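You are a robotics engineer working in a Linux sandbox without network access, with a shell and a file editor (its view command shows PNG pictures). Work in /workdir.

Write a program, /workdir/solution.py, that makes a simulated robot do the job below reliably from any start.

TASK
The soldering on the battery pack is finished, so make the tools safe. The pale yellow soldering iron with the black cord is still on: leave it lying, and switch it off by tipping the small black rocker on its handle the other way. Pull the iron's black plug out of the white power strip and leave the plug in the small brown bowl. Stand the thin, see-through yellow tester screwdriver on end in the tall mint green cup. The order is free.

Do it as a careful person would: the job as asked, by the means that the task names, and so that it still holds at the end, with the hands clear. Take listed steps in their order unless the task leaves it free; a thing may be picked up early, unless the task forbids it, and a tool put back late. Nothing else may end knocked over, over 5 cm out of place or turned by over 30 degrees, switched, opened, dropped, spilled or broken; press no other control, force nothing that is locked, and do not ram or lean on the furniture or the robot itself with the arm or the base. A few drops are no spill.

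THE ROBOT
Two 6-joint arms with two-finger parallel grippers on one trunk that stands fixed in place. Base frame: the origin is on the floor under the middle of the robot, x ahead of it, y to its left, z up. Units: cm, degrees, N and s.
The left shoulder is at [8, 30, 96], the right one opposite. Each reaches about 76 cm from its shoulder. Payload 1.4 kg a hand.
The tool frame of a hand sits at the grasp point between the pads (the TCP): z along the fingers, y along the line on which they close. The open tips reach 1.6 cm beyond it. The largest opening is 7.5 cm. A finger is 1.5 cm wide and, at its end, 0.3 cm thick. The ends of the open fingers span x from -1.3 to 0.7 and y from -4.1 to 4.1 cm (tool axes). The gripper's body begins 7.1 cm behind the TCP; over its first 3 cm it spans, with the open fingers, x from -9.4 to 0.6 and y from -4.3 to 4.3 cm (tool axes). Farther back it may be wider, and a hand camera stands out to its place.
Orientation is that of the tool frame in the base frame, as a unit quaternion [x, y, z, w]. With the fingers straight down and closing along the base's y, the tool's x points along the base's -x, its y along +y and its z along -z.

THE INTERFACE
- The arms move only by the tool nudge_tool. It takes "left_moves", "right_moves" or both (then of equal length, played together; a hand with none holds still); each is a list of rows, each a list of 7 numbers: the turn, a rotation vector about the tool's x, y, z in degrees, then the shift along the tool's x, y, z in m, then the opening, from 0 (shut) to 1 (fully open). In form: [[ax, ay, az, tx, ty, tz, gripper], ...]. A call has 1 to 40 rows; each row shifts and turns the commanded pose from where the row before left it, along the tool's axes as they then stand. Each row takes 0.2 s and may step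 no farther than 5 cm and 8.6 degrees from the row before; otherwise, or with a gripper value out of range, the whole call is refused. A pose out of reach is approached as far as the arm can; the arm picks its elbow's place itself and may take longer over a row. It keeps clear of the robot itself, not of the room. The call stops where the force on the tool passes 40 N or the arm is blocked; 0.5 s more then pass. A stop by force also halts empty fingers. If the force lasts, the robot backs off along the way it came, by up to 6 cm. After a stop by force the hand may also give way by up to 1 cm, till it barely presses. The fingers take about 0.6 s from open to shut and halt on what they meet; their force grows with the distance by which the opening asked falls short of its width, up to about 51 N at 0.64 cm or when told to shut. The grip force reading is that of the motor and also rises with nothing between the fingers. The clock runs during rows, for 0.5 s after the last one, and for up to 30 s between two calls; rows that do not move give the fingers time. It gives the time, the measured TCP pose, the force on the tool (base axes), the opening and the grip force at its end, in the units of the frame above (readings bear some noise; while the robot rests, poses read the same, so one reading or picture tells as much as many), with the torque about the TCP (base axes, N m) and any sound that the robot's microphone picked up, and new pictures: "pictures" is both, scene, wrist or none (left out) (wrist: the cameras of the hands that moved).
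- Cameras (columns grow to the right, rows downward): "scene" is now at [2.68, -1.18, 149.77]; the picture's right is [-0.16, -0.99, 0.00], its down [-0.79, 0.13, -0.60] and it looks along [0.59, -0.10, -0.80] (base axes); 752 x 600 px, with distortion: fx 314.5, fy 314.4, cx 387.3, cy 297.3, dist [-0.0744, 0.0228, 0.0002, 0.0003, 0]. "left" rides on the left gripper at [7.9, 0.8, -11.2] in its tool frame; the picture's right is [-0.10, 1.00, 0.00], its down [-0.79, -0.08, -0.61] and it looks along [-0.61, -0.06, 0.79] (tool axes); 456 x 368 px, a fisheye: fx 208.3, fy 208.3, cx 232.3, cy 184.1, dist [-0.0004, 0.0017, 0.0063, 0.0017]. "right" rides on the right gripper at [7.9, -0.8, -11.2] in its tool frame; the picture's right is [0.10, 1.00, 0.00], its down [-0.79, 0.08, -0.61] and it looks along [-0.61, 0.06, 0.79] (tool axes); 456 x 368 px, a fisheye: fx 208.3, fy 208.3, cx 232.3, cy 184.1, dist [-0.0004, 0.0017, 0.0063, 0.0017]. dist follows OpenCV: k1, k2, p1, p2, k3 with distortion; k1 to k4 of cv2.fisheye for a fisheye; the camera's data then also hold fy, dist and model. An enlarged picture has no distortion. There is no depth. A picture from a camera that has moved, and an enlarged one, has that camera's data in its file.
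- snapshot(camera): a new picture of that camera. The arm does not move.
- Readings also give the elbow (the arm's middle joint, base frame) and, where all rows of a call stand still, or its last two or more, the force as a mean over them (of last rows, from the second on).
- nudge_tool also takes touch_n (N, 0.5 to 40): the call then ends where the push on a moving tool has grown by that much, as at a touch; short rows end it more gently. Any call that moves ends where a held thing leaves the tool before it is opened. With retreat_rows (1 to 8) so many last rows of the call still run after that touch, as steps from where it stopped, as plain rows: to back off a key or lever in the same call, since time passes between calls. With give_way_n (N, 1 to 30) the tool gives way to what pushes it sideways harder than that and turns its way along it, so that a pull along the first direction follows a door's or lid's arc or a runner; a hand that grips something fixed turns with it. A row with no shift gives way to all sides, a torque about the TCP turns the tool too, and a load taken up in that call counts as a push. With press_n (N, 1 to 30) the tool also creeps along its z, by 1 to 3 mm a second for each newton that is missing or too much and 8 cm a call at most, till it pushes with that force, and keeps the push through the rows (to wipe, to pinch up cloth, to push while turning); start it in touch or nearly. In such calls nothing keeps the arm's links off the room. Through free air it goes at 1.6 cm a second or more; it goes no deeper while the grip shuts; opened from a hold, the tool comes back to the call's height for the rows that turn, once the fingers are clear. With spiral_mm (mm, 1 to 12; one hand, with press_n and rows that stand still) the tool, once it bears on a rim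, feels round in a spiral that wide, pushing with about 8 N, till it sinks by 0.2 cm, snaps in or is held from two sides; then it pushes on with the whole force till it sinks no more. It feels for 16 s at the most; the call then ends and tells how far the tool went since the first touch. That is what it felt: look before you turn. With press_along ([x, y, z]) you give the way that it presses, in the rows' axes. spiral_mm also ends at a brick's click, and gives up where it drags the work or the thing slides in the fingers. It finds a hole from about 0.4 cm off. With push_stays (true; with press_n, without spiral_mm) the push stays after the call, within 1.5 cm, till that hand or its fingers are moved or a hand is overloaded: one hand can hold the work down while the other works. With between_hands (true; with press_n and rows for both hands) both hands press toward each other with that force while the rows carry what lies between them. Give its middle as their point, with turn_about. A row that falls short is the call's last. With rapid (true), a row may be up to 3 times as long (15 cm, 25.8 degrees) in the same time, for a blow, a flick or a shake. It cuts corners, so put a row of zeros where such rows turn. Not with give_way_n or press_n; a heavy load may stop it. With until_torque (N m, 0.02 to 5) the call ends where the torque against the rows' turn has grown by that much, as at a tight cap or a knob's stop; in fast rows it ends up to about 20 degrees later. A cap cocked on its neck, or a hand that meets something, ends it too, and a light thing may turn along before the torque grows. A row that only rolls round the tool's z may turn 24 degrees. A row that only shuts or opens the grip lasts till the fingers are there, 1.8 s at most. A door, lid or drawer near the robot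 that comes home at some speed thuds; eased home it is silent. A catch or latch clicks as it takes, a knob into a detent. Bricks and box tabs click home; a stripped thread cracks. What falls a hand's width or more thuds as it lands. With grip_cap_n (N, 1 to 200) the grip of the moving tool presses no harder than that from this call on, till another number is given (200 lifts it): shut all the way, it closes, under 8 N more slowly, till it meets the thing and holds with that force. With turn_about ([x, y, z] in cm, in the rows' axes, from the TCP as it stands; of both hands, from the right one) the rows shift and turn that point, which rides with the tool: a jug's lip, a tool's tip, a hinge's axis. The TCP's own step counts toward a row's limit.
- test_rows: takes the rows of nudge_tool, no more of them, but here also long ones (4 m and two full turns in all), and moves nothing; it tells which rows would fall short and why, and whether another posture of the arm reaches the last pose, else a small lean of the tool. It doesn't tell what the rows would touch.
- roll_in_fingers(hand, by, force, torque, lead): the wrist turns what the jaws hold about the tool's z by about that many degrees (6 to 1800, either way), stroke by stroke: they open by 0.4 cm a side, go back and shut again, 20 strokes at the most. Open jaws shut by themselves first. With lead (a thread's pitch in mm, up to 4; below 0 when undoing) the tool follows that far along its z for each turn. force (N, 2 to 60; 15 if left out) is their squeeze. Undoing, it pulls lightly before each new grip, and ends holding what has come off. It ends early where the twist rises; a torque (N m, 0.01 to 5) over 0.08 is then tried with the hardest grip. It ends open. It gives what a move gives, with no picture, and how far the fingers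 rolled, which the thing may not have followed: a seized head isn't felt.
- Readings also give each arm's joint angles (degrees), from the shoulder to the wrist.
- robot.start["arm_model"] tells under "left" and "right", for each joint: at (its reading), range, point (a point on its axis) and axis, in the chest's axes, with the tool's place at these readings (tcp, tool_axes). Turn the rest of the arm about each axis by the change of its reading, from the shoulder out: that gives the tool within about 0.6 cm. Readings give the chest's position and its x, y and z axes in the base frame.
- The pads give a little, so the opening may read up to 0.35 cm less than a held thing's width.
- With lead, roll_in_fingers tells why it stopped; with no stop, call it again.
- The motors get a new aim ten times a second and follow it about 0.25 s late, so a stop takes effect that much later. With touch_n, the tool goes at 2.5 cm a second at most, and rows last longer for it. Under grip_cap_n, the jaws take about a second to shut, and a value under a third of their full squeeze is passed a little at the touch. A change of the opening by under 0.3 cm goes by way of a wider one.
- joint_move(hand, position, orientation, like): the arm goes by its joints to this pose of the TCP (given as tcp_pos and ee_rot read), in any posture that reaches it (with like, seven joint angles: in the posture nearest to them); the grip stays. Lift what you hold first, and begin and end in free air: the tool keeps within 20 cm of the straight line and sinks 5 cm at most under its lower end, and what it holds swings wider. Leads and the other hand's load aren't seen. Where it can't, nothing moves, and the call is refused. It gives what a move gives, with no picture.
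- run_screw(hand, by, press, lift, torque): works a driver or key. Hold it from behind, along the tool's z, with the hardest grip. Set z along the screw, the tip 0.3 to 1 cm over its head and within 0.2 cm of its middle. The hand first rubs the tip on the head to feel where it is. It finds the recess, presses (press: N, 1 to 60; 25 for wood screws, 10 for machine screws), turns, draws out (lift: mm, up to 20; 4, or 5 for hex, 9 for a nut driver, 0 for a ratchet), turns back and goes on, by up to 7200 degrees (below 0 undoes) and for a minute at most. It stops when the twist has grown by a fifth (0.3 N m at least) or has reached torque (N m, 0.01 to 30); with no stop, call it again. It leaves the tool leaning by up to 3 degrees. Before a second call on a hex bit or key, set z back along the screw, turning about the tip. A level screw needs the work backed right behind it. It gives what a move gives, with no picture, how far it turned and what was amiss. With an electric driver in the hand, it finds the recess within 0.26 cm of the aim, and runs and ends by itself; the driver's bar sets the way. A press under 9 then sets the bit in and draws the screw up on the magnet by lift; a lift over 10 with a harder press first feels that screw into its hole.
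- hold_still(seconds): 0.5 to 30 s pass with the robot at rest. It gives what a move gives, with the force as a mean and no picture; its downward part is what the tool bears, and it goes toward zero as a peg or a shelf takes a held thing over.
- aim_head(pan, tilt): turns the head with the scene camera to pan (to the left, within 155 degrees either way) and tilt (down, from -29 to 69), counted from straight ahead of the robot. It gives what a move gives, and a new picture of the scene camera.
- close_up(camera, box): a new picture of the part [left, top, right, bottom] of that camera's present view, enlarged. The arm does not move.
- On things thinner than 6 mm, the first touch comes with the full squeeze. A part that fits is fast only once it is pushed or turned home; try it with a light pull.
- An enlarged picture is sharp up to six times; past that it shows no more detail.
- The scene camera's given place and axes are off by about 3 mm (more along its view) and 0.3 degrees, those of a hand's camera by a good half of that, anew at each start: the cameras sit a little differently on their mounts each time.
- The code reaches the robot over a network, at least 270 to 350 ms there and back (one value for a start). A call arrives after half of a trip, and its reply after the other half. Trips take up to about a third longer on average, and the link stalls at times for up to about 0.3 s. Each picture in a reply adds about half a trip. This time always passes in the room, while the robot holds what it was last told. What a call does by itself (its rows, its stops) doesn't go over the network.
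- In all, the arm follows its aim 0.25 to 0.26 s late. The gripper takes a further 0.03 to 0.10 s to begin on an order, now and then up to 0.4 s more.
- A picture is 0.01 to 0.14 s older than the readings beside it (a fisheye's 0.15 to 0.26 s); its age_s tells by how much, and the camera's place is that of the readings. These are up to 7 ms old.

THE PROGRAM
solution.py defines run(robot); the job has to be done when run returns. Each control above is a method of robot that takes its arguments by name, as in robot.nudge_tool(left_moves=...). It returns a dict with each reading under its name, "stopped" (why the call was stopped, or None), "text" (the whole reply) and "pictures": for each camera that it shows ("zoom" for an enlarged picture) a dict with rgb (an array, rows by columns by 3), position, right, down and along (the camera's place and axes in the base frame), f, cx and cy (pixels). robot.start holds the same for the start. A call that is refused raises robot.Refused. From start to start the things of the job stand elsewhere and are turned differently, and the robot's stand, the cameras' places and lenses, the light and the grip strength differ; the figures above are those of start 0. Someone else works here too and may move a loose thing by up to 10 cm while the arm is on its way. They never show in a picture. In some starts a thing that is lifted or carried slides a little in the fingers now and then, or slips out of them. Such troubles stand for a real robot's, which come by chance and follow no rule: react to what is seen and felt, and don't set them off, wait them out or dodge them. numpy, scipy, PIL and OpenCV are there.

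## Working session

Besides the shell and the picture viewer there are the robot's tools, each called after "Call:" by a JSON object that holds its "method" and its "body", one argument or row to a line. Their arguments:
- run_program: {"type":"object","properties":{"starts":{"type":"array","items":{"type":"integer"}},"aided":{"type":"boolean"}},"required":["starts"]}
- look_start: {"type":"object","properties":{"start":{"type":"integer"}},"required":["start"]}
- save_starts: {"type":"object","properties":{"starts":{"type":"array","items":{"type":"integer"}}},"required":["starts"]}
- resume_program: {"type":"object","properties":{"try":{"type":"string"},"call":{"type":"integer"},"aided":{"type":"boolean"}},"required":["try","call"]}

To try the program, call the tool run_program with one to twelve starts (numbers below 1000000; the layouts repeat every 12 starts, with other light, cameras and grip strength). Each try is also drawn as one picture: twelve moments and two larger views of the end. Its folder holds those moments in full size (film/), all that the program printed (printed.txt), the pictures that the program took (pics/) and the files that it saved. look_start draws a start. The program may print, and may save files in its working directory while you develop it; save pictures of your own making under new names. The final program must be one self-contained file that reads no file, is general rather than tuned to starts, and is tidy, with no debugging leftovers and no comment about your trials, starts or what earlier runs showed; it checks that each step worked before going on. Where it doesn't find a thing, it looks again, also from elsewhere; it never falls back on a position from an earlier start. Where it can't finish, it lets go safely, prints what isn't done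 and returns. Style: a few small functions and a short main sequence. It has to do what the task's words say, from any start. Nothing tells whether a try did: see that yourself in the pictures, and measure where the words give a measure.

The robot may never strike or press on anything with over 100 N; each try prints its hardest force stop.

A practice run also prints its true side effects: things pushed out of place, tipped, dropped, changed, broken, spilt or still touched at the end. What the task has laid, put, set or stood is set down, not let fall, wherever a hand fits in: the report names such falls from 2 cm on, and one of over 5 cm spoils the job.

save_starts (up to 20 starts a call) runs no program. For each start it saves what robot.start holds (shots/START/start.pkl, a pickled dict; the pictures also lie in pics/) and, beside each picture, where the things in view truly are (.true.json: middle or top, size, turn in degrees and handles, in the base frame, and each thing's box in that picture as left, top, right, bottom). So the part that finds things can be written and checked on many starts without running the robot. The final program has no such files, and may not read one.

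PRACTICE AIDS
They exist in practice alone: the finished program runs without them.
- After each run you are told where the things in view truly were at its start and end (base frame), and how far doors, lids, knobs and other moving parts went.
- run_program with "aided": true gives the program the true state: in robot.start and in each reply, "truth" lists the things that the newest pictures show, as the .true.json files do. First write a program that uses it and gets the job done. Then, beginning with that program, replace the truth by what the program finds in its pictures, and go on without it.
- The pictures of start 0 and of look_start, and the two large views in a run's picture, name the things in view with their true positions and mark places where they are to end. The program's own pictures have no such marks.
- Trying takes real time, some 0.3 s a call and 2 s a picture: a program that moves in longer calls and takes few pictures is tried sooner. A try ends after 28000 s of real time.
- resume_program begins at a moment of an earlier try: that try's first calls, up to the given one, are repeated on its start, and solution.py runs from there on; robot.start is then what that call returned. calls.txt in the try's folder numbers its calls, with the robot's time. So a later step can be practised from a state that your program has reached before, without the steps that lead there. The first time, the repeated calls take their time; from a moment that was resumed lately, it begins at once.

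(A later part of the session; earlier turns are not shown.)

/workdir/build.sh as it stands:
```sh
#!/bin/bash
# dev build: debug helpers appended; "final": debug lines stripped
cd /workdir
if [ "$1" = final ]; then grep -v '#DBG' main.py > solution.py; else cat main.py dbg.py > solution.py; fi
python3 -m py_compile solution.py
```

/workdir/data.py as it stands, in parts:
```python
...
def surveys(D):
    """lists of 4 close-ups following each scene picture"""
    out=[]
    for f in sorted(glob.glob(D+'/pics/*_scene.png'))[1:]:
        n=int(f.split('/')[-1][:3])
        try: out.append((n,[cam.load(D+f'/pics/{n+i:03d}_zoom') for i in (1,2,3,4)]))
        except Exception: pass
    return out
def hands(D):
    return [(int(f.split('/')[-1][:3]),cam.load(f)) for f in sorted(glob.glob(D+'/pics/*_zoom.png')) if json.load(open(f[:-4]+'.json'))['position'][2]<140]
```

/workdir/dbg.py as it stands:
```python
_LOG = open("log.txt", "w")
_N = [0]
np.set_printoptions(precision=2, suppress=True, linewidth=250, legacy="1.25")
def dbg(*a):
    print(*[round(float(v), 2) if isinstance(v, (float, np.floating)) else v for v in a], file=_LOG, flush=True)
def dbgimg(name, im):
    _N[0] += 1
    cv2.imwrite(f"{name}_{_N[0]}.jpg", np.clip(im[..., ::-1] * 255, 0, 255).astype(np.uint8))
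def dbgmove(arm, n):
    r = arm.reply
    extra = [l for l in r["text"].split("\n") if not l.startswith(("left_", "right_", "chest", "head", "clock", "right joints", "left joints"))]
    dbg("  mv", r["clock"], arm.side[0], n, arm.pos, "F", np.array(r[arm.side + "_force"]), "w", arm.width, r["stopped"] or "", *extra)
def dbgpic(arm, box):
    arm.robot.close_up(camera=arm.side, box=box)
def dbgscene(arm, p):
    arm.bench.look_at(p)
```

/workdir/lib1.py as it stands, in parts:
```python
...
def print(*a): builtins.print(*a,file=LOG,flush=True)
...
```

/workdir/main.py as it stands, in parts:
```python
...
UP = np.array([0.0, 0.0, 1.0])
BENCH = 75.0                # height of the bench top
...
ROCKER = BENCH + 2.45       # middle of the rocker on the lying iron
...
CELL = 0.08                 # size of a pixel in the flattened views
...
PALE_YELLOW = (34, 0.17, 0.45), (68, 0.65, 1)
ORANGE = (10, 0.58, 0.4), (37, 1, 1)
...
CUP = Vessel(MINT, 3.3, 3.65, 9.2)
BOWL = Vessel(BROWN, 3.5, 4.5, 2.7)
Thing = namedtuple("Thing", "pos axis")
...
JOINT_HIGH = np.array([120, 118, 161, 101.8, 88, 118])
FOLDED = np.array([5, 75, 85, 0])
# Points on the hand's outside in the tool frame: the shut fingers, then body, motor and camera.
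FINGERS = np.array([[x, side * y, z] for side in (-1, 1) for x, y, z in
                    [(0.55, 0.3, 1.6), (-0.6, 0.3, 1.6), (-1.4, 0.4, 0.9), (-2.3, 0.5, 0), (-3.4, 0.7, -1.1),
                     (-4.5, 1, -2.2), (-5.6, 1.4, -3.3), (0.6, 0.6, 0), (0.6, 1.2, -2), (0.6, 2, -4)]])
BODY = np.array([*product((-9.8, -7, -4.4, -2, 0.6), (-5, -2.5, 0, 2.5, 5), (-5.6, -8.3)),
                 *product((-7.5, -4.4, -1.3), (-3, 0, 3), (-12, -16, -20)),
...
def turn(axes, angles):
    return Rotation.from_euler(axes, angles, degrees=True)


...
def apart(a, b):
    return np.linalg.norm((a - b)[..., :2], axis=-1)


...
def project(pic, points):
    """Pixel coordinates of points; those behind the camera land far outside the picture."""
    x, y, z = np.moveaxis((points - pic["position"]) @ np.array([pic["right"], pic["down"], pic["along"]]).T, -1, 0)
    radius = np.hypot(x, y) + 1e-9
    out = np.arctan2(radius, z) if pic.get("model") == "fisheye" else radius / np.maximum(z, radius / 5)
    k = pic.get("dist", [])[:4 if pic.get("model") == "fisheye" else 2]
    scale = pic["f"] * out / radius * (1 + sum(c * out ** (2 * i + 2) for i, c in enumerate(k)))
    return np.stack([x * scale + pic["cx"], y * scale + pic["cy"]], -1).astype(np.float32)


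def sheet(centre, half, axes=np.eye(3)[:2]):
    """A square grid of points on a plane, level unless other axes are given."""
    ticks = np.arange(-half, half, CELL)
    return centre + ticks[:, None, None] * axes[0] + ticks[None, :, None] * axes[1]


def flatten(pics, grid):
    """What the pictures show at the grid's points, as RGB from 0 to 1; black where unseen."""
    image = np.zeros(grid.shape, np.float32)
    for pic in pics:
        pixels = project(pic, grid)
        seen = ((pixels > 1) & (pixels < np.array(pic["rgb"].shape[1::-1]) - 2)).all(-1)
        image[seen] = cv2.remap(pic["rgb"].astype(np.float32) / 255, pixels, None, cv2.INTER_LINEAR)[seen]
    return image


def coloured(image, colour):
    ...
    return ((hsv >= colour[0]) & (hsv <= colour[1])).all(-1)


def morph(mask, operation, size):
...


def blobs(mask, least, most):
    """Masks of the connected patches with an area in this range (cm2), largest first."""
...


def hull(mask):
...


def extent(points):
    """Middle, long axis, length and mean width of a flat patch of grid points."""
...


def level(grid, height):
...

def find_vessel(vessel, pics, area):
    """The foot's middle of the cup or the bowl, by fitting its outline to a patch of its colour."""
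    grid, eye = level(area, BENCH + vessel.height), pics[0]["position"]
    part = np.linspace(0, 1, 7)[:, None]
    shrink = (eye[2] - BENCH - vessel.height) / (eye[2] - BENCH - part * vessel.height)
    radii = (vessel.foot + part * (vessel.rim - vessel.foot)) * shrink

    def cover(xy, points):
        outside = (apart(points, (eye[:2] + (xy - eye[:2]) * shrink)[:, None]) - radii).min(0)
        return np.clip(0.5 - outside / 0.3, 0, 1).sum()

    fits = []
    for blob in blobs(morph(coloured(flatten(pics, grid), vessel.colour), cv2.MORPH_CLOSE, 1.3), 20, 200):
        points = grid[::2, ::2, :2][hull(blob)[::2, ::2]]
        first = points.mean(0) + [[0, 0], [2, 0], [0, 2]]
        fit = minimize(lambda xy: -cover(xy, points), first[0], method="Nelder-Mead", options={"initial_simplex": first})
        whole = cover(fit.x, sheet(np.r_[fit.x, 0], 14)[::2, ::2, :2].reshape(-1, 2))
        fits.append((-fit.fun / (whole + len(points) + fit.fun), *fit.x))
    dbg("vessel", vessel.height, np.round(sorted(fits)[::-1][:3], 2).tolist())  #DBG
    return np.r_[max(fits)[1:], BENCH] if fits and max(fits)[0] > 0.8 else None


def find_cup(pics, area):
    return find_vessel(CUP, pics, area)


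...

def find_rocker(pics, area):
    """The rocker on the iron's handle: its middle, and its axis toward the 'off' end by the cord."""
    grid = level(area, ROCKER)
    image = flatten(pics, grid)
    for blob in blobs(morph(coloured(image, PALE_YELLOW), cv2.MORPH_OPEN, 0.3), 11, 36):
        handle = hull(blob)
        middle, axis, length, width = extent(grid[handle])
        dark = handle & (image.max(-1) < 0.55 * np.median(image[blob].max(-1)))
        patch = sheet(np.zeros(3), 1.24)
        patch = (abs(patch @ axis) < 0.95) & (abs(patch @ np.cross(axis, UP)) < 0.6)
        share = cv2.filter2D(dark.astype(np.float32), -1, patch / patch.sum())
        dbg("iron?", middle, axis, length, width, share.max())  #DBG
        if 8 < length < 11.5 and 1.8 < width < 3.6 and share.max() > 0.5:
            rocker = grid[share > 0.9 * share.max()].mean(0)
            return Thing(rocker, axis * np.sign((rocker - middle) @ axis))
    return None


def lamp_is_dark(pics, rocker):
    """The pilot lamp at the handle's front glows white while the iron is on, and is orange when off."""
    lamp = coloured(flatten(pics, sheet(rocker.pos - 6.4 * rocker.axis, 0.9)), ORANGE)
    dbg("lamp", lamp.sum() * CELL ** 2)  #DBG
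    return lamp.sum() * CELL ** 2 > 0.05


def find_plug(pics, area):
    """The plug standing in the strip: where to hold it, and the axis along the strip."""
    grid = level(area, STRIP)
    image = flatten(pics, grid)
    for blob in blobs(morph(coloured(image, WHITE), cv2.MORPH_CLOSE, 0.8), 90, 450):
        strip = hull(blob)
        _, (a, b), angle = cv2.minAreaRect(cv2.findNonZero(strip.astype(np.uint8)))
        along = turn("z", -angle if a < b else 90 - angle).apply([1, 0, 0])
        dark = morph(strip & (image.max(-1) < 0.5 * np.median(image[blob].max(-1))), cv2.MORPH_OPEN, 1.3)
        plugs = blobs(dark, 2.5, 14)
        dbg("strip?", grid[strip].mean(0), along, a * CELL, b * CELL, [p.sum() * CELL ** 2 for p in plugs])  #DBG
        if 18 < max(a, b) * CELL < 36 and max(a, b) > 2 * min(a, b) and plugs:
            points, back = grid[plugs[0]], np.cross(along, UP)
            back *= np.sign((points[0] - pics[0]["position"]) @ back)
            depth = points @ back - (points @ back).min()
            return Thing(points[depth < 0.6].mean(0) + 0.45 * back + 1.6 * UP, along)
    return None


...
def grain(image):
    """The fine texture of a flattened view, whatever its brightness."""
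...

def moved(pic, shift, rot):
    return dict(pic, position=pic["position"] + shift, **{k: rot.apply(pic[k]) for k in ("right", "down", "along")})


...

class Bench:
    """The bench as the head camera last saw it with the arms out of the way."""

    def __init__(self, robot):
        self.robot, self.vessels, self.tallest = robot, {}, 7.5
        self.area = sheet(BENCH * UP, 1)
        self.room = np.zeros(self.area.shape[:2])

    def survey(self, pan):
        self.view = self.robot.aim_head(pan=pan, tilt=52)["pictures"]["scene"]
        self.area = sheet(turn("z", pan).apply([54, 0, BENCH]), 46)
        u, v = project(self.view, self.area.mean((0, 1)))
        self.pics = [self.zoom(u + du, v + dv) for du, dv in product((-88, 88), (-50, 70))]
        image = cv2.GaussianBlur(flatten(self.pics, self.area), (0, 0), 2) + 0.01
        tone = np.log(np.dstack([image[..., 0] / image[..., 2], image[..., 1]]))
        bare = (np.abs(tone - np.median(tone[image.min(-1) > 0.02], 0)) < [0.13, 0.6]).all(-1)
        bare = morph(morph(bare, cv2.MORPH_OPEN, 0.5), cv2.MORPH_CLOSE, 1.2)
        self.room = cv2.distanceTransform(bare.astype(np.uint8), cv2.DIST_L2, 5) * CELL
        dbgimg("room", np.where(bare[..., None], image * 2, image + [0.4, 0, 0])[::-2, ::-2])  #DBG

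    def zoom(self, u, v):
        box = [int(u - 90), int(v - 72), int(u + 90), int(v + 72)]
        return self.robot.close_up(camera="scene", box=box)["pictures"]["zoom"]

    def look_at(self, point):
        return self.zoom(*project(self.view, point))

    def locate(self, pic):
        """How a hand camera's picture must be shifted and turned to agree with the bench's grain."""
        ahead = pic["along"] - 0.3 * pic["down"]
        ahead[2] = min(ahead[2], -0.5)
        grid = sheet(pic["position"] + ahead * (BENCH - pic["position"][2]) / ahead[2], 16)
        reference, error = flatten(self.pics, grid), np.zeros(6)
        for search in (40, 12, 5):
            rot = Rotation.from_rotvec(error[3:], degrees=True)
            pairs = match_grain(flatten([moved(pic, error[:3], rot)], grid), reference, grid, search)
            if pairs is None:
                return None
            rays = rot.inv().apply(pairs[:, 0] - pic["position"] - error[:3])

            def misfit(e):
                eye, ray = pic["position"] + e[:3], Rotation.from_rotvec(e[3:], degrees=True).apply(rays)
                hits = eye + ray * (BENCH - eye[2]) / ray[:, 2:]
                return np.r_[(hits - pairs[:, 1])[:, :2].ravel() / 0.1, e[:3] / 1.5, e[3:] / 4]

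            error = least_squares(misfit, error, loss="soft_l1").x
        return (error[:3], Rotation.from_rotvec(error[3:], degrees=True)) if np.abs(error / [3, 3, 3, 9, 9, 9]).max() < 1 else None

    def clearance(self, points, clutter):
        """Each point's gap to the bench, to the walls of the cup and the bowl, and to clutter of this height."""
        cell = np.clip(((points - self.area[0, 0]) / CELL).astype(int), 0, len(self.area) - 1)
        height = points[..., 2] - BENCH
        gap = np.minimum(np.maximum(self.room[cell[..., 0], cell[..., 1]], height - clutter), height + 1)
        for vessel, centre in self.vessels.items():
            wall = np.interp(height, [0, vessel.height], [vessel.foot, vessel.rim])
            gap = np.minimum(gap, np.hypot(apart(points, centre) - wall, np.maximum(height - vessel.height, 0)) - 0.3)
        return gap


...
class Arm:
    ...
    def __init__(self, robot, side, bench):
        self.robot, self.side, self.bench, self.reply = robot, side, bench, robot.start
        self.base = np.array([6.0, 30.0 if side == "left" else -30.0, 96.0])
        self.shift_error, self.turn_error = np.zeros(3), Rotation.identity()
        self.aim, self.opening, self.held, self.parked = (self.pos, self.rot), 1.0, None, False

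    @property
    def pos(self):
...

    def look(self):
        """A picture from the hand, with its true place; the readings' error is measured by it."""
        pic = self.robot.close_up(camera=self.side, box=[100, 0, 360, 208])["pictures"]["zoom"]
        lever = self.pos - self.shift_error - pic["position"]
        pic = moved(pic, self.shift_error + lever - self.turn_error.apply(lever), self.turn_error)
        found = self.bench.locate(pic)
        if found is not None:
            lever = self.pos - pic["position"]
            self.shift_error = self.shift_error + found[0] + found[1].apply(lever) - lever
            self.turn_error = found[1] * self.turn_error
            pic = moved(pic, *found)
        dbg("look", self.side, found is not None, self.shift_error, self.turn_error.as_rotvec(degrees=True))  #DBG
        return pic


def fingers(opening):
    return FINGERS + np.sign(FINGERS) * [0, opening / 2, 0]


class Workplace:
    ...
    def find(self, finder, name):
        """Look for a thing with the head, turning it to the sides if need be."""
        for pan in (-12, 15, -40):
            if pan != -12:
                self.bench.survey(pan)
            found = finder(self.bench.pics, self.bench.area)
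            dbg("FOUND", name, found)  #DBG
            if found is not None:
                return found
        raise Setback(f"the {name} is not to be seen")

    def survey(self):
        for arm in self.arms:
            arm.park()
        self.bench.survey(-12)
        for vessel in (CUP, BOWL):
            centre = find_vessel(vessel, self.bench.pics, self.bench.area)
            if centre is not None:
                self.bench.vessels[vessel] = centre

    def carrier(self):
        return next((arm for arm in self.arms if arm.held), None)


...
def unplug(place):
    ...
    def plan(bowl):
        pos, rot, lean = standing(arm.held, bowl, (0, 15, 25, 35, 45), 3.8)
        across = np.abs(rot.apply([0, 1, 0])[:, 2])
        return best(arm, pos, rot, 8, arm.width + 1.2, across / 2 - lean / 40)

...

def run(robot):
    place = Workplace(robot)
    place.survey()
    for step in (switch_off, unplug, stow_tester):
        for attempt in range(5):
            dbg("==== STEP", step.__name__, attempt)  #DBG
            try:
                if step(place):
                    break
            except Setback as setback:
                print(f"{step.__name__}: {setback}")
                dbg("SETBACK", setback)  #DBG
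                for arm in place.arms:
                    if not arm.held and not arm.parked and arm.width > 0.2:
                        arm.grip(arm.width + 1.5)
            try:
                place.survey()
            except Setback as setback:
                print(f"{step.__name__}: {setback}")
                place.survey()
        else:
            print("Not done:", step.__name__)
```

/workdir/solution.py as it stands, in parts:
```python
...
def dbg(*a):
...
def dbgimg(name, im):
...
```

View /workdir/pics/a.png

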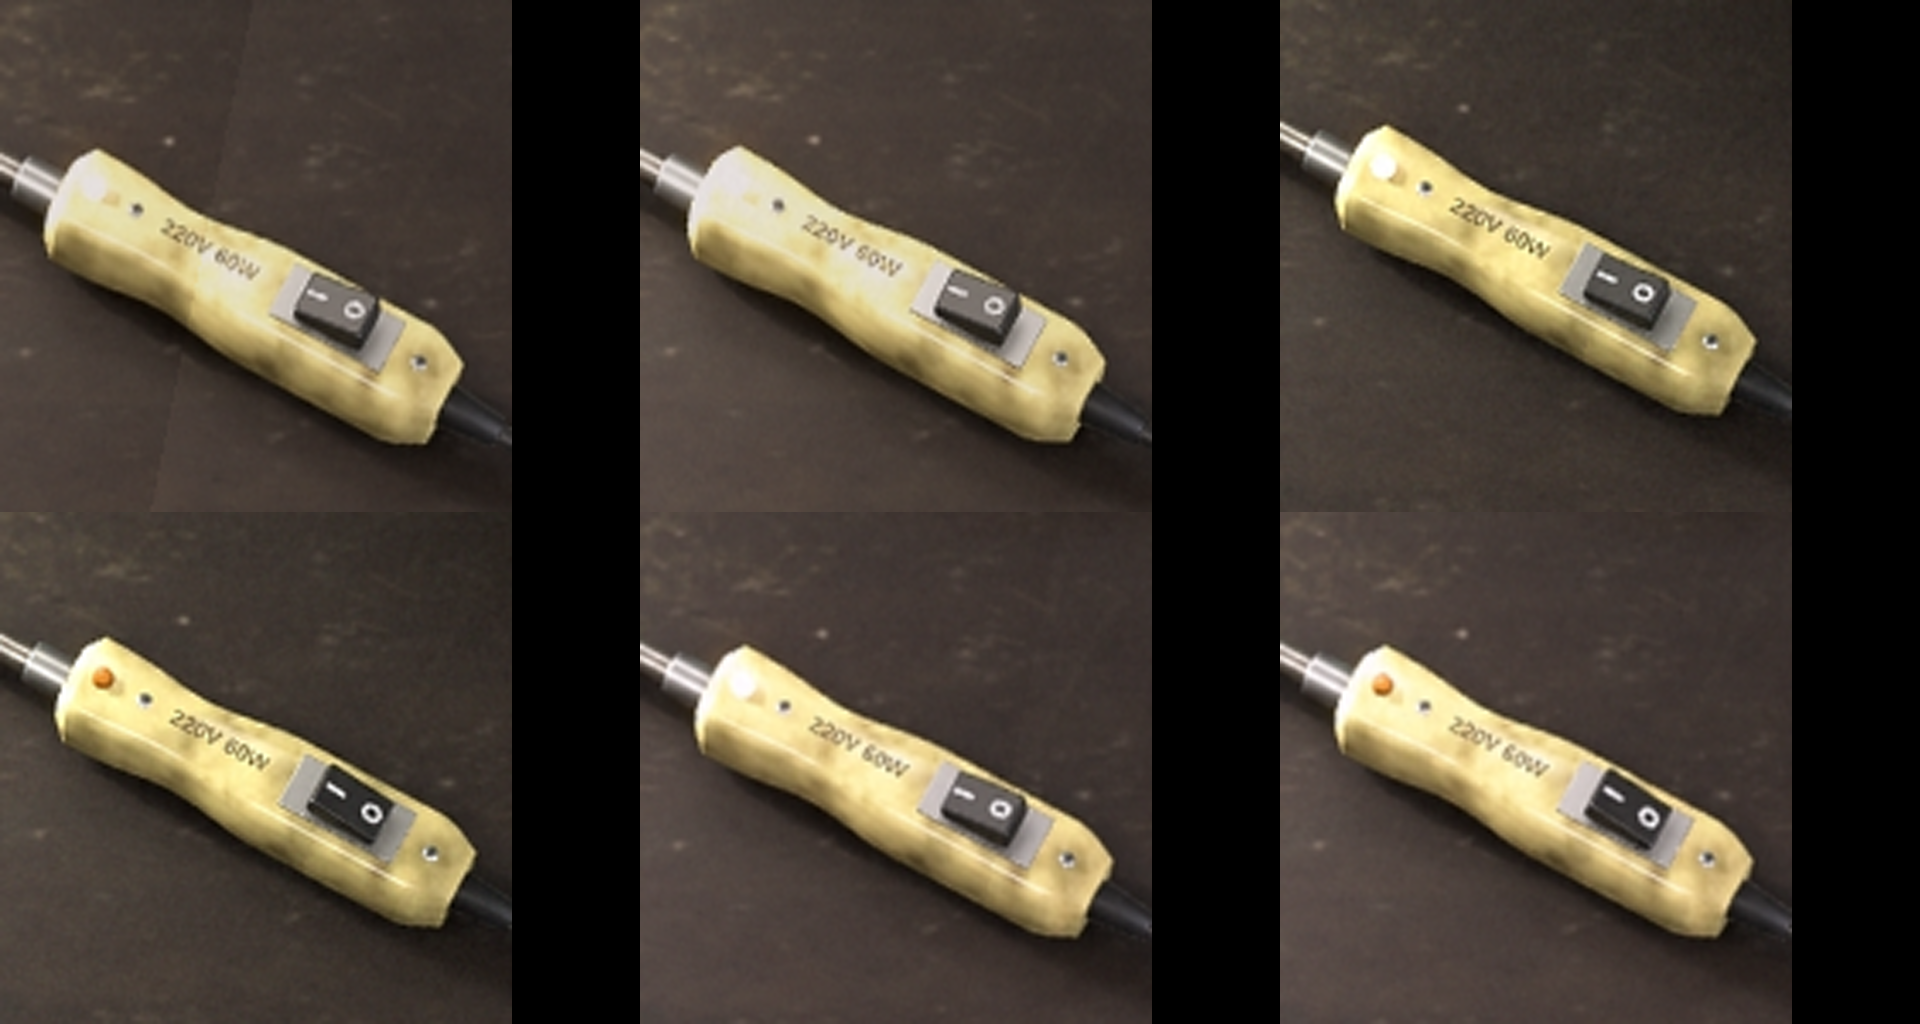

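```bash
cd /workdir; python3 - <<'E'
s=open('main.py').read()
def rep(a,b,new):
    global s
    i=s.index(a); j=s.index(b,i); s=s[:i]+new+s[j:]
def sub(a,b):
    global s
    assert a in s,a
    s=s.replace(a,b)
sub('''y * scale + pic["cy"]], -1).astype(np.float32)''','''y * scale + pic["cy"]], -1)''')
sub('''        pixels = project(pic, grid)
''','''        pixels = project(pic, grid).astype(np.float32)
''')
rep("def find_rocker","def find_plug",'''def find_rocker(pics, area):
    """The rocker on the iron's handle: its middle, and its axis toward the 'off' end by the cord."""
    grid, patch = level(area, ROCKER), sheet(np.zeros(3), 1.24)
    image = flatten(pics, grid)
    for blob in blobs(morph(coloured(image, PALE_YELLOW), cv2.MORPH_OPEN, 0.3), 11, 30):
        handle = hull(blob)
        middle, axis, length, width = extent(grid[handle])
        dark = handle * np.clip(2.8 - 3.3 * image.max(-1) / np.median(image[blob].max(-1)), 0, 1)
        shape = (abs(patch @ axis) < 0.95) & (abs(patch @ np.cross(axis, UP)) < 0.6)
        share = cv2.filter2D(dark, -1, shape / shape.sum())
        rocker = grid[share >= 0.93 * share.max()].mean(0)
        dbg("iron?", middle, axis, length, width, share.max(), blob.sum() / handle.sum(), apart(rocker, middle))  #DBG
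        if 8 < length < 11.5 and 1.8 < width < 3.4 and share.max() > 0.6 and 1 < apart(rocker, middle) < 3.2:
            return Thing(rocker, axis * np.sign((rocker - middle) @ axis))
    return None


def lamp_is_dark(pics, rocker):
    """The pilot lamp at the handle's front glows white while the iron is on, and is orange when off."""
    image = flatten(pics, sheet(rocker.pos - 6.4 * rocker.axis, 1.2))
    handle = morph(morph(image.max(-1) > 0.6 * image.max(), cv2.MORPH_CLOSE, 0.9), cv2.MORPH_ERODE, 0.25)
    dbg("lamp", (coloured(image, ORANGE) & handle).sum() * CELL ** 2)  #DBG
    return (coloured(image, ORANGE) & handle).sum() * CELL ** 2 > 0.04


''')
rep("def moved(","class Bench",'''def moved(pic, tcp, error):
    """A hand's picture, put right by an error of the readings: a shift, and a turn about the TCP."""
    rot = Rotation.from_rotvec(error[3:], degrees=True)
    axes = {name: rot.apply(pic[name]) for name in ("right", "down", "along")}
    return dict(pic, position=tcp + error[:3] + rot.apply(pic["position"] - tcp), **axes)


def match_grain(image, reference, usable, search):
    """Pairs of pixels at which the two flattened views show the same grain."""
    usable = usable & morph(image.any(-1) & reference.any(-1), cv2.MORPH_ERODE, 3.5)
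    image, reference, pairs, far = grain(image), grain(reference), [], 20 + search
    for i, j in product(range(far, len(image) - far, 12), repeat=2):
        if usable[i, j]:
            scores = cv2.matchTemplate(reference[i - far:i + far, j - far:j + far],
                                       image[i - 20:i + 20, j - 20:j + 20], cv2.TM_CCOEFF_NORMED)
            _, score, _, (dj, di) = cv2.minMaxLoc(scores)
            if score > 0.45 and 0 < di < 2 * search and 0 < dj < 2 * search:
                pairs.append([(i, j), (i + di - search, j + dj - search)])
    pairs = np.array(pairs)
    if len(pairs) >= 20:
        pairs = pairs[cv2.findHomography(pairs[:, 0], pairs[:, 1], cv2.RANSAC, 2)[1].ravel() > 0]
    dbg("  grain", search, len(pairs)) if search < 6 or len(pairs) < 20 else 0  #DBG
    return pairs


''')
rep("    def survey(self, pan)","    def zoom(",'''    def survey(self, pan):
        """Take close-ups of the bench, and map its cup, its bowl and the room between the other things."""
        self.pan, self.view = pan, self.robot.aim_head(pan=pan, tilt=52)["pictures"]["scene"]
        self.area = sheet(turn("z", pan).apply([54, 0, BENCH]), 46)
        u, v = project(self.view, self.area.mean((0, 1)))
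        self.pics = [self.zoom(u + du, v + dv) for du, dv in product((-88, 88), (-50, 70))]
        self.map()

    def map(self):
        image = cv2.GaussianBlur(flatten(self.pics, self.area), (0, 0), 2) + 0.01
        tone = np.log(np.dstack([image[..., 0] / image[..., 2], image[..., 1]]))
        bare = (np.abs(tone - np.median(tone[image.min(-1) > 0.02], 0)) < [0.13, 0.6]).all(-1)
        self.bare = bare = morph(morph(bare, cv2.MORPH_OPEN, 0.5), cv2.MORPH_CLOSE, 1.2)
        for vessel in (CUP, BOWL):
            centre = find_vessel(vessel, self.pics, self.area)
            if centre is not None:
                self.vessels[vessel] = centre
                bare = bare | (outside(vessel, centre, self.area, self.pics[0]["position"]) < 1.5)
        self.room = cv2.distanceTransform(bare.astype(np.uint8), cv2.DIST_L2, 5) * CELL
        dbgimg("room", np.where(bare[..., None], image * 2, image + [0.4, 0, 0])[::-2, ::-2])  #DBG

    def cells(self, points):
        return tuple(np.clip(((points - self.area[0, 0]) / CELL).astype(int), 0, len(self.area) - 1)[..., i] for i in (0, 1))

''')
rep("    def locate(self","    def clearance(",'''    def locate(self, pic, tcp, error):
        """The error of a hand's readings at which its picture agrees with the bench's grain."""
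        ahead = pic["along"] * (pic["position"][2] - BENCH) / max(-pic["along"][2], 0.8)
        grid = sheet(level(pic["position"] + ahead, BENCH), 22)
        reference, usable = flatten(self.pics, grid), morph(self.bare[self.cells(grid)], cv2.MORPH_ERODE, 2)
        for search in (40, 12, 5):
            guess = moved(pic, tcp, error)
            pairs = match_grain(flatten([guess], grid), reference, usable, search)
            if len(pairs) < 20:
                return None
            pixels, points = project(guess, grid[tuple(pairs[:, 0].T)]), grid[tuple(pairs[:, 1].T)]
            noise = pic["f"] * 0.0005 * np.sqrt(len(pairs))
            error = least_squares(lambda e: np.r_[(project(moved(pic, tcp, e), points) - pixels).ravel() / noise,
                                                  e / USUAL_ERROR], error).x
        return error if np.abs(error / USUAL_ERROR).max() < 3 else None

''')
sub('''        cell = np.clip(((points - self.area[0, 0]) / CELL).astype(int), 0, len(self.area) - 1)
''','')
sub("self.room[cell[..., 0], cell[..., 1]]","self.room[self.cells(points)]")
rep("def find_vessel","def find_cup",'''def outside(vessel, centre, points, eye):
    """How far points of a level plane lie outside the outline that a vessel has from this eye."""
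    part = np.linspace(0, 1, 7).reshape(-1, *[1] * (points.ndim - 1))
    scale = (eye[2] - points[..., 2]) / (eye[2] - BENCH - part * vessel.height)
    radii = vessel.foot + part * (vessel.rim - vessel.foot)
    return (apart(points, eye + (centre - eye) * scale[..., None]) - radii * scale).min(0)


def find_vessel(vessel, pics, area):
    """The foot's middle of the cup or the bowl, by fitting its outline to a patch of its colour."""
    def cover(xy, points):
        return np.clip(0.5 - outside(vessel, np.r_[xy, BENCH], points, pics[0]["position"]) / 0.3, 0, 1).sum()

    grid, fits = level(area, BENCH + vessel.height), []
    for blob in blobs(morph(coloured(flatten(pics, grid), vessel.colour), cv2.MORPH_CLOSE, 1.3), 20, 200):
        points = grid[::2, ::2][hull(blob)[::2, ::2]]
        first = points.mean(0)[:2] + [[0, 0], [2, 0], [0, 2]]
        fit = minimize(lambda xy: -cover(xy, points), first[0], method="Nelder-Mead", options={"initial_simplex": first})
        whole = cover(fit.x, sheet(np.r_[fit.x, BENCH + vessel.height], 14)[::2, ::2])
        fits.append((-fit.fun / (whole + len(points) + fit.fun), *fit.x))
    dbg("vessel", vessel.height, np.round(sorted(fits)[::-1][:3], 2).tolist())  #DBG
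    return np.r_[max(fits)[1:], BENCH] if fits and max(fits)[0] > 0.8 else None


''')
rep("    def look(self)","def fingers(",'''    def look(self):
        """A picture from the hand, with its true place; the readings' error is measured by it."""
        pic = self.robot.close_up(camera=self.side, box=[100, 0, 360, 208])["pictures"]["zoom"]
        tcp = self.pos - self.shift_error
        found = self.bench.locate(pic, tcp, self.error)
        if found is not None:
            self.error = found
        dbg("look", self.side, found is not None, self.error, "tcp", tcp)  #DBG
        return moved(pic, tcp, self.error)


''')
sub('''        self.shift_error, self.turn_error = np.zeros(3), Rotation.identity()
        self.aim, self.opening, self.held, self.parked = (self.pos, self.rot), 1.0, None, False
''','''        self.error, self.opening, self.held, self.parked = np.zeros(6), 1.0, None, False
        self.aim = self.pos, self.rot

    @property
    def shift_error(self):
        return self.error[:3]

    @property
    def turn_error(self):
        return Rotation.from_rotvec(self.error[3:], degrees=True)
''')
sub("FOLDED = np.array([5, 75, 85, 0])","FOLDED = np.array([5, 75, 85, 0])\nUSUAL_ERROR = np.array([0.7, 0.7, 0.4, 3, 3, 3])    # of the readings: shift and turn")
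sub('''(-4.5, 1, -2.2), (-5.6, 1.4, -3.3), (0.6, 0.6, 0), (0.6, 1.2, -2), (0.6, 2, -4)]])''','''(-4.5, 1, -2.2), (-5.6, 1.4, -3.3), (0.6, 0.6, 0), (0.6, 1.2, -2), (0.6, 2, -4)]])''')
sub('''BODY = np.array([*product((-9.8, -7, -4.4, -2, 0.6), (-5, -2.5, 0, 2.5, 5), (-5.6, -8.3)),''','''BODY = np.array([*product((-9.6, -7, -4.4, -2, 0.6), (-4.5, -2.2, 0, 2.2, 4.5), (-6.6, -9.5)),''')
sub('''            if pan != -12:
                self.bench.survey(pan)''','''            if pan != self.bench.pan:
                self.bench.survey(pan)''')
rep("        for vessel in (CUP, BOWL):\n            centre = find_vessel(vessel, self.bench","\n    def carrier","")
sub("across / 2 - lean / 40","across / 2 - lean / 40 + (lean < 20)")
open('main.py','w').write(s)
E
./build.sh; cat > t.py <<'E'
import solution as S, data, numpy as np, cv2, mont, study, time
quiet=[1]
S.dbg=lambda *a: quiet[0] or print('   ',*[round(float(v),2) if isinstance(v,(float,np.floating)) else v for v in a])
S.dbgimg=lambda *a:0
for D in ('runs/010_start6','runs/010_start1','runs/009_start0'):
    sv=data.surveys(D); hs=data.hands(D)
    for n,pics in sv[:3]+sv[-2:]:
        area=S.sheet(np.array([53,-11,75.]),46)
        quiet[0]=0
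        r=S.find_rocker(pics,area); print(D,n,r and r.pos.round(2), r and S.lamp_is_dark(pics,r))
    b=S.Bench(None); b.pics=sv[0][1]; b.area=area; quiet[0]=1; b.map(); print(b.vessels.values())
    err=np.zeros(6); quiet[0]=0
    for n,p in hs:
        if abs(p['f']-hs[0][1]['f'])>1: continue
        # tcp approx from the camera
        import json
        M=np.array([p['right'],p['down'],p['along']]).T
        tcp=p['position']+M@np.array([0,5.4,12.6])
        t=time.time(); e=b.locate(p,tcp,np.zeros(6)); print(n,tcp.round(1),e if e is None else e.round(2),round(time.time()-t,1))
E
python3 t.py
```

```text
    iron? [40.5 -9.5 77.5] [ 0.5  0.9 -0. ] 10.12 2.78 0.82 0.74 2.04
    lamp 0.0
runs/010_start6 4 [ 40.  -11.4  77.5] False
    iron? [40.4 -9.4 77.5] [ 0.5  0.9 -0. ] 10.05 2.79 0.83 0.73 2.14
    lamp 0.0
runs/010_start6 9 [ 39.8 -11.5  77.5] False
    iron? [40.5 -9.6 77.5] [ 0.5  0.9 -0. ] 10.04 2.81 0.82 0.69 1.89
    lamp 0.0
runs/010_start6 14 [ 40.1 -11.4  77.5] False
    iron? [40.4 -9.5 77.5] [ 0.5  0.9 -0. ] 10.01 2.79 0.82 0.71 1.99
    lamp 0.07
runs/010_start6 92 [ 40.  -11.4  77.5] True
    iron? [40.4 -9.5 77.5] [ 0.5  0.9 -0. ] 10.01 2.79 0.82 0.71 1.99
    lamp 0.07
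runs/010_start6 136 [ 40.  -11.4  77.5] True
dict_values([array([ 61.3, -22.5,  75. ]), array([ 73.8, -36.6,  75. ])])
      grain 40 14
59 [ 72.3 -44.4  94. ] None 0.2
      grain 40 10
62 [ 72.4 -44.4  89.7] None 0.2
      grain 5 168
78 [ 72.2 -35.4  93.2] [ 0.1 -0.1 -0.6 -2.4  1.5  2.5] 0.7
      grain 5 102
102 [52.1  0.5 90.2] [ 0.2  0.2 -0.4 -1.2 -0.4  3. ] 0.5
      grain 5 90
107 [52.1  0.7 85.3] [ 0.1 -0.  -0.4 -0.3 -1.   3.1] 0.4
      grain 5 176
119 [ 56.2 -16.9 100.3] [-0.   0.1 -0.7 -1.7  4.1  2.5] 1.0
    iron? [31.1 -4.7 77.5] [ 0.5  0.9 -0. ] 10.23 2.62 0.9 0.76 2.16
    lamp 0.0
runs/010_start1 4 [30.4 -6.7 77.5] False
    iron? [31.1 -4.7 77.5] [ 0.5  0.9 -0. ] 10.21 2.62 0.91 0.77 2.2
    lamp 0.14
runs/010_start1 33 [30.4 -6.8 77.5] True
    iron? [31.1 -4.7 77.5] [ 0.5  0.9 -0. ] 10.18 2.63 0.91 0.77 2.17
    lamp 0.12
runs/010_start1 72 [30.4 -6.8 77.5] True
    iron? [31.1 -4.7 77.5] [ 0.5  0.9 -0. ] 10.18 2.63 0.91 0.77 2.17
    lamp 0.12
runs/010_start1 72 [30.4 -6.8 77.5] True
    iron? [31.1 -4.7 77.5] [ 0.5  0.9 -0. ] 10.18 2.62 0.91 0.77 2.18
    lamp 0.13
runs/010_start1 111 [30.4 -6.8 77.5] True
dict_values([array([ 47.2, -10.9,  75. ]), array([ 58.2, -30.1,  75. ])])
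      grain 5 313
16 [26.5 -5.6 91.1] [ 0.2 -0.7 -0.1  0.3  1.8 -2.5] 0.6
      grain 5 283
18 [26.3 -5.  86.2] [ 0.4 -0.9 -0.1  0.4  1.8 -2.8] 0.6
      grain 5 503
43 [ 65.  -40.   94.9] [ 0.1 -1.1 -0.2  3.   0.5 -1.2] 1.0
      grain 5 347
45 [ 65.8 -39.6  91.5] [ 0.2 -1.1 -0.2  3.   0.4 -1.1] 0.9
      grain 5 506
58 [ 55.9 -26.2  91.3] [ 0.4 -1.   0.1  2.1  0.9 -2.5] 1.1
      grain 5 275
82 [43.9  2.4 88.9] [ 0.5 -0.7 -0.2  0.6  1.7 -2.7] 0.9
      grain 5 119
84 [43.4  1.9 84. ] [ 0.4 -0.7 -0.2  0.6  1.7 -2.5] 0.6
      grain 40 0
96 [ 45.4 -15.8 103.9] None 0.2
    iron? [42.6  9.4 77.5] [-0.1 -1.   0. ] 8.96 4.23 0.24 0.59 3.42
    iron? [35.9 -4.7 77.5] [ 0.5  0.9 -0. ] 10.15 2.71 0.88 0.77 1.98
    lamp 0.0
runs/009_start0 4 [35.3 -6.6 77.5] False
    iron? [42.6  9.2 77.5] [ 0.1  1.  -0. ] 8.93 4.15 0.23 0.6 3.39
    iron? [35.9 -4.7 77.5] [ 0.5  0.9 -0. ] 10.08 2.71 0.89 0.78 2.05
    lamp 0.09
runs/009_start0 32 [35.3 -6.7 77.5] True
    iron? [35.9 -4.7 77.5] [ 0.5  0.9 -0. ] 10.08 2.71 0.9 0.78 2.05
    lamp 0.08
runs/009_start0 59 [35.3 -6.7 77.5] True
    iron? [42.6  9.3 77.5] [-0.1 -1.   0. ] 8.71 4.12 0.2 0.6 3.17
    iron? [35.9 -4.7 77.5] [ 0.5  0.9 -0. ] 10.13 2.72 0.9 0.78 2.04
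    lamp 0.09
runs/009_start0 128 [35.3 -6.7 77.5] True
    iron? [35.9 -4.7 77.5] [ 0.5  0.9 -0. ] 10.13 2.71 0.9 0.78 2.03
    lamp 0.08
runs/009_start0 168 [35.3 -6.7 77.5] True
dict_values([array([54.4, -7.9, 75. ]), array([ 61.3, -20.4,  75. ])])
      grain 5 335
14 [31.5 -5.8 90. ] [ 0.1 -0.2 -0.  -2.3 -1.2  0.3] 0.7
      grain 5 289
17 [31.3 -5.3 85.9] [ 0.1 -0.2 -0.  -2.4 -1.2  0.3] 0.7
      grain 5 306
42 [32.  -5.3 91.8] [ 0.1 -0.2  0.  -2.4 -1.3  0.3] 0.7
      grain 5 275
46 [31.2 -5.4 85.6] [ 0.1 -0.2 -0.  -2.4 -1.2  0.3] 0.6
      grain 5 299
68 [32.  -5.4 92.1] [ 0.1 -0.2 -0.  -2.4 -1.2  0.2] 0.6
      grain 5 274
71 [31.2 -5.2 85.6] [ 0.1 -0.2 -0.1 -2.4 -1.3  0.3] 0.7
      grain 5 561
93 [ 68.4 -40.5  94.6] [ 0.2  0.3 -0.3 -1.   1.4 -1.1] 0.9
      grain 5 354
95 [ 69.1 -40.5  91.1] [ 0.2  0.4 -0.3 -1.   1.4 -1.2] 0.8
      grain 5 735
107 [ 68.6 -41.5  96.5] [ 0.2  0.3 -0.3 -1.   1.4 -1.2] 1.0
      grain 5 299
109 [ 69.2 -41.7  91.1] [ 0.2  0.6 -0.3 -1.   1.3 -1. ] 0.8
      grain 5 662
119 [ 62.6 -20.6  93.5] [ 0.2  0.2 -0.1 -1.9  0.6 -0.5] 1.1
      grain 5 127
137 [46.7  4.5 92.9] [ 0.1  0.1 -0.3 -2.6 -0.4 -0.5] 0.6
      grain 5 99
143 [47.2  3.9 85.4] [-0.   0.3 -0.4 -2.7 -0.2 -0.1] 0.5
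      grain 5 525
155 [ 50.5  -6.4 102. ] [-0.2  0.  -0.1 -2.2 -0.5 -0.2] 1.0
```

```bash
cd /workdir; cat >> dbg.py <<'E'
import warnings; warnings.filterwarnings("ignore", message="Gimbal")
class dbgwrap:
    NAMES = {"iron plug": "plug", "brown scrap bowl": "bowl", "neon mains tester": "tester", "mint pen cup": "cup", "soldering iron": "iron"}
    def __init__(s, robot):
        s.r, s.start, s.Refused, s.n, s.last = robot, robot.start, robot.Refused, 0, {}
        s.note(robot.start)
    def note(s, reply):
        for t in reply.get("truth") or []:
            if t["name"] in s.NAMES:
                v = (*t["centre"], t.get("yaw", 0), t.get("tilt", 0))
                o = s.last.get(t["name"])
                if o is None or np.abs((np.array(v) - o) / [1, 1, 1, 10, 10]).max() > 0.25:
                    s.last[t["name"]] = v
                    dbg("    TRUE", s.NAMES[t["name"]], v, t.get("foot_top_z"))
    def __getattr__(s, name):
        def call(**k):
            s.n += 1
            reply = getattr(s.r, name)(**k)
            if name != "nudge_tool":
                s.note(reply)
            if name == "close_up" and k["camera"] != "scene":
                dbg("  pic call", s.n)
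            return reply
        return call
E
python3 - <<'E'
s=open('/workdir/main.py').read()
s=s.replace('''def run(robot):
''','''def run(robot):
    robot = dbgwrap(robot)  #DBG
''')
s=s.replace("return (coloured(image, ORANGE) & handle).sum() * CELL ** 2 > 0.04","return (coloured(image, ORANGE) & handle).sum() * CELL ** 2 > 0.03")
open('/workdir/main.py','w').write(s)
E
./build.sh
```

```text
(no output)
```

Call:
{"method": "run_program", "body": {
  "starts": [120,121,122,123,124,125,126,127,128,129,130,131],
  "aided": true
}}

```text
start 120: the program ran to its end; ended at 658 s after 248 calls; force stops 0; side effects: iron plug on the floor; tester is still touched; iron plug was dropped, not set down; picture: runs/011_start120/film.png
truly, at the start (base frame, cm): iron switch middle [35.5, -6.4, 77.3], turned to 12.0 degrees (shut -12.0, open 12.0); iron plug middle [69.5, -40.5, 79.6], turned -90.0 degrees; brown scrap bowl middle [61.3, -20.1, 76.4], turned 178.0 degrees; neon mains tester middle [47.3, 8.1, 75.7], turned -85.0 degrees; mint pen cup middle [54.3, -7.7, 79.6], turned 177.0 degrees; yellow balance wire middle [32.8, 19.0, 79.5]; white balance wire middle [32.2, 16.5, 79.7]; grey power lead middle [40.9, 24.1, 77.9]; tweezers leg middle [33.7, 28.7, 75.4], turned to -0.0 degrees (shut 0.0, open 5.0); red power lead middle [27.5, 16.2, 79.0]; work lamp head middle [56.2, 29.3, 91.9], turned to -0.0 degrees (shut -35.0, open 35.0); steel tweezers middle [33.7, 30.1, 75.4], turned -69.0 degrees; bare battery pack middle [34.7, 17.4, 77.3], turned -106.0 degrees; solder wire middle [46.3, 24.2, 78.0]; pink wire offcut middle [42.1, 25.0, 75.1]; battery case lid middle [45.2, 32.2, 76.5], turned 88.0 degrees
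truly, at the end (base frame, cm): iron switch middle [35.5, -6.3, 77.3], turned to 12.0 degrees (shut -12.0, open 12.0); iron plug middle [18.7, -60.3, 1.1], turned 10.0 degrees; brown scrap bowl middle [61.3, -20.1, 76.4], turned 178.0 degrees; neon mains tester middle [18.1, -63.3, 99.8], turned 110.0 degrees; mint pen cup middle [54.3, -7.7, 79.6], turned 177.0 degrees; black spare knob middle [41.6, 51.6, 78.5], turned to -0.0 degrees (shut -135.0, open 135.0); grey spare knob middle [41.6, 49.0, 78.5], turned to -0.0 degrees (shut -135.0, open 135.0); test bulb middle [52.1, 55.4, 87.6], turned -88.0 degrees; bulb-limited socket middle [46.2, 54.7, 80.5], turned -88.0 degrees; direct socket middle [46.4, 48.2, 80.5], turned -88.0 degrees; mains test box middle [48.4, 52.2, 79.6], turned -88.0 degrees; finished battery pack middle [40.0, -52.0, 78.6], turned -80.0 degrees; steel tweezers middle [33.7, 30.1, 75.4], turned -69.0 degrees; glue gun plug middle [48.4, 38.7, 75.8], turned -98.0 degrees; tweezers leg middle [33.7, 28.7, 75.4], turned to -0.0 degrees (shut 0.0, open 5.0); glue gun cord middle [44.8, 35.2, 75.1]
truly, parts that move: iron switch turns from -12 (shut) to 12 (open) degrees: 12 at the start, 9.6 to 12 on the way, 12 at the end; tweezers leg turns from 0 (shut) to 5 (open) degrees: -0 at the start, -0 to -0 on the way, -0 at the end; work lamp head turns from -35 (shut) to 35 (open) degrees: -0 at the start, -0 to -0 on the way, -0 at the end; black spare knob turns from -135 (shut) to 135 (open) degrees: -0 at the start, -0 to -0 on the way, -0 at the end; grey spare knob turns from -135 (shut) to 135 (open) degrees: -0 at the start, -0 to -0 on the way, -0 at the end; power strip switch turns from -12 (shut) to 12 (open) degrees: 12 at the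 start, 12 to 12 on the way, 12 at the end; test box switch turns from -12 (shut) to 12 (open) degrees: 12 at the start, 12 to 12 on the way, 12 at the end; glue gun trigger turns from 0 (shut) to 20 (open) degrees: -0 at the start, -0 to -0 on the way, -0 at the end
unplug: it slipped out of the fingers
unplug: the fingers missed the plug
unplug: the fingers missed the plug
unplug: the fingers missed the plug
unplug: the fingers missed the plug
Not done: unplug
stow_tester: it is no longer where it was
stow_tester: it is no longer where it was
stow_tester: it is no longer where it was
stow_tester: it is no longer where it was
stow_tester: it is no longer where it was
Not done: stow_tester

start 121: the program ran to its end; ended at 215 s after 95 calls; force stops 0; side effects: none; picture: runs/011_start121/film.png
truly, at the start (base frame, cm): iron switch middle [30.5, -6.4, 77.3], turned to 12.0 degrees (shut -12.0, open 12.0); iron plug middle [64.5, -40.5, 79.6], turned -90.0 degrees; brown scrap bowl middle [57.7, -29.6, 76.4], turned -137.0 degrees; neon mains tester middle [41.3, 9.4, 75.7], turned -81.0 degrees; mint pen cup middle [46.7, -10.6, 79.6], turned 135.0 degrees; work lamp head middle [51.2, 29.3, 91.9], turned to -0.0 degrees (shut -35.0, open 35.0); yellow balance wire middle [27.8, 19.0, 79.5]; grey power lead middle [35.9, 24.1, 77.9]; white balance wire middle [27.2, 16.5, 79.7]; steel tweezers middle [28.7, 30.1, 75.4], turned -69.0 degrees; tweezers leg middle [28.7, 28.7, 75.4], turned to -0.0 degrees (shut 0.0, open 5.0); solder wire middle [41.3, 24.2, 78.0]; red power lead middle [22.5, 16.2, 79.0]; bare battery pack middle [29.7, 17.4, 77.3], turned -106.0 degrees; battery case lid middle [40.2, 32.2, 76.5], turned 88.0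 degrees; pink wire offcut middle [37.1, 25.0, 75.1]
truly, at the end (base frame, cm): iron switch middle [30.4, -6.5, 77.3], turned to -12.0 degrees (shut -12.0, open 12.0); iron plug middle [57.8, -29.8, 76.5], turned -21.0 degrees; brown scrap bowl middle [57.7, -29.6, 76.4], turned -137.0 degrees; neon mains tester middle [47.3, -9.7, 81.8], turned 45.0 degrees; mint pen cup middle [46.7, -10.5, 79.6], turned 135.0 degrees; test bulb middle [47.1, 55.4, 87.6], turned -88.0 degrees; black spare knob middle [36.6, 51.6, 78.5], turned to -0.0 degrees (shut -135.0, open 135.0); grey spare knob middle [36.6, 49.0, 78.5], turned to -0.0 degrees (shut -135.0, open 135.0); bulb-limited socket middle [41.2, 54.7, 80.5], turned -88.0 degrees; direct socket middle [41.4, 48.2, 80.5], turned -88.0 degrees; mains test box middle [43.4, 52.2, 79.6], turned -88.0 degrees; finished battery pack middle [35.0, -52.0, 78.6], turned -80.0 degrees; finished battery pack middle [38.0, -65.0, 78.6], turned -104.0 degrees; 5 volt power module middle [58.5, 54.7, 90.2], turned -90.0 degrees; glue gun plug middle [43.4, 38.7, 75.8], turned -98.0 degrees; glue gun cord middle [39.8, 35.2, 75.1]
truly, parts that move: iron switch turns from -12 (shut) to 12 (open) degrees: 12 at the start, -12 to 12 on the way, -12 at the end; work lamp head turns from -35 (shut) to 35 (open) degrees: -0 at the start, -0 to -0 on the way, -0 at the end; tweezers leg turns from 0 (shut) to 5 (open) degrees: -0 at the start, -0 to -0 on the way, -0 at the end; black spare knob turns from -135 (shut) to 135 (open) degrees: -0 at the start, -0 to -0 on the way, -0 at the end; grey spare knob turns from -135 (shut) to 135 (open) degrees: -0 at the start, -0 to -0 on the way, -0 at the end; power strip switch turns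 from -12 (shut) to 12 (open) degrees: 12 at the start, 12 to 12 on the way, 12 at the end; glue gun trigger turns from 0 (shut) to 20 (open) degrees: -0 at the start, -0 to -0 on the way, -0 at the end

start 122: the program ran to its end; ended at 418 s after 137 calls; force stops 0; side effects: tester is still touched; picture: runs/011_start122/film.png
truly, at the start (base frame, cm): iron switch middle [35.5, -6.4, 77.3], turned to 12.0 degrees (shut -12.0, open 12.0); iron plug middle [69.5, -40.5, 79.6], turned -90.0 degrees; brown scrap bowl middle [55.2, -32.5, 76.4], turned 74.0 degrees; neon mains tester middle [46.3, 9.4, 75.7], turned -81.0 degrees; mint pen cup middle [55.0, -11.6, 79.6], turned 162.0 degrees; white balance wire middle [32.2, 16.5, 79.7]; grey power lead middle [40.9, 24.1, 77.9]; tweezers leg middle [33.7, 28.7, 75.4], turned to -0.0 degrees (shut 0.0, open 5.0); steel tweezers middle [33.7, 30.1, 75.4], turned -69.0 degrees; work lamp head middle [56.2, 29.3, 91.9], turned to -0.0 degrees (shut -35.0, open 35.0); red power lead middle [27.5, 16.2, 79.0]; bare battery pack middle [34.7, 17.4, 77.3], turned -106.0 degrees; solder wire middle [46.3, 24.2, 78.0]; battery case lid middle [45.2, 32.2, 76.5], turned 88.0 degrees; glue gun cord middle [44.8, 35.2, 75.1]; soldering iron middle [37.8, -1.7, 76.0], turned -118.0 degrees
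truly, at the end (base frame, cm): iron switch middle [35.4, -6.5, 77.3], turned to -12.0 degrees (shut -12.0, open 12.0); iron plug middle [55.0, -32.8, 76.4], turned -7.0 degrees; brown scrap bowl middle [55.2, -32.5, 76.4], turned 74.0 degrees; neon mains tester middle [18.5, -62.1, 99.2], turned 114.0 degrees; mint pen cup middle [55.0, -11.6, 79.6], turned 162.0 degrees; black spare knob middle [41.6, 51.6, 78.5], turned to -0.0 degrees (shut -135.0, open 135.0); grey spare knob middle [41.6, 49.0, 78.5], turned to -0.0 degrees (shut -135.0, open 135.0); test bulb middle [52.1, 55.4, 87.6], turned -88.0 degrees; bulb-limited socket middle [46.2, 54.7, 80.5], turned -88.0 degrees; direct socket middle [46.4, 48.2, 80.5], turned -88.0 degrees; mains test box middle [48.4, 52.2, 79.6], turned -88.0 degrees; finished battery pack middle [40.0, -52.0, 78.6], turned -80.0 degrees; finished battery pack middle [43.0, -65.0, 78.6], turned -104.0 degrees; steel tweezers middle [33.7, 30.1, 75.4], turned -69.0 degrees; glue gun plug middle [48.4, 38.7, 75.8], turned -98.0 degrees; tweezers leg middle [33.7, 28.7, 75.4], turned to -0.0 degrees (shut 0.0, open 5.0)
truly, parts that move: iron switch turns from -12 (shut) to 12 (open) degrees: 12 at the start, -12 to 12 on the way, -12 at the end; tweezers leg turns from 0 (shut) to 5 (open) degrees: -0 at the start, -0 to -0 on the way, -0 at the end; work lamp head turns from -35 (shut) to 35 (open) degrees: -0 at the start, -0 to -0 on the way, -0 at the end; black spare knob turns from -135 (shut) to 135 (open) degrees: -0 at the start, -0 to -0 on the way, -0 at the end; grey spare knob turns from -135 (shut) to 135 (open) degrees: -0 at the start, -0 to -0 on the way, -0 at the end; power strip switch turns from -12 (shut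) to 12 (open) degrees: 12 at the start, 12 to 12 on the way, 12 at the end; glue gun trigger turns from 0 (shut) to 20 (open) degrees: -0 at the start, -0 to -0 on the way, -0 at the end
stow_tester: it is no longer where it was
stow_tester: it is no longer where it was
stow_tester: it is no longer where it was
stow_tester: it is no longer where it was
stow_tester: it is no longer where it was
Not done: stow_tester

start 123: the program ran to its end; ended at 349 s after 179 calls; force stops 0; side effects: none; picture: runs/011_start123/film.png
truly, at the start (base frame, cm): iron switch middle [35.5, -6.4, 77.3], turned to 12.0 degrees (shut -12.0, open 12.0); iron plug middle [69.5, -40.5, 79.6], turned -90.0 degrees; brown scrap bowl middle [69.2, -29.9, 76.4], turned -33.0 degrees; neon mains tester middle [46.3, 9.4, 75.7], turned -81.0 degrees; mint pen cup middle [54.5, -17.6, 79.6], turned -63.0 degrees; yellow balance wire middle [32.8, 19.0, 79.5]; white balance wire middle [32.2, 16.5, 79.7]; work lamp head middle [56.2, 29.4, 91.9], turned to -0.0 degrees (shut -35.0, open 35.0); grey power lead middle [40.9, 24.1, 77.9]; tweezers leg middle [33.7, 28.7, 75.4], turned to -0.0 degrees (shut 0.0, open 5.0); steel tweezers middle [33.7, 30.1, 75.4], turned -69.0 degrees; red power lead middle [27.5, 16.2, 79.0]; bare battery pack middle [34.7, 17.4, 77.3], turned -106.0 degrees; solder wire middle [46.3, 24.2, 78.0]; pink wire offcut middle [42.1, 25.0, 75.1]; battery case lid middle [45.2, 32.2, 76.5], turned 88.0 degrees
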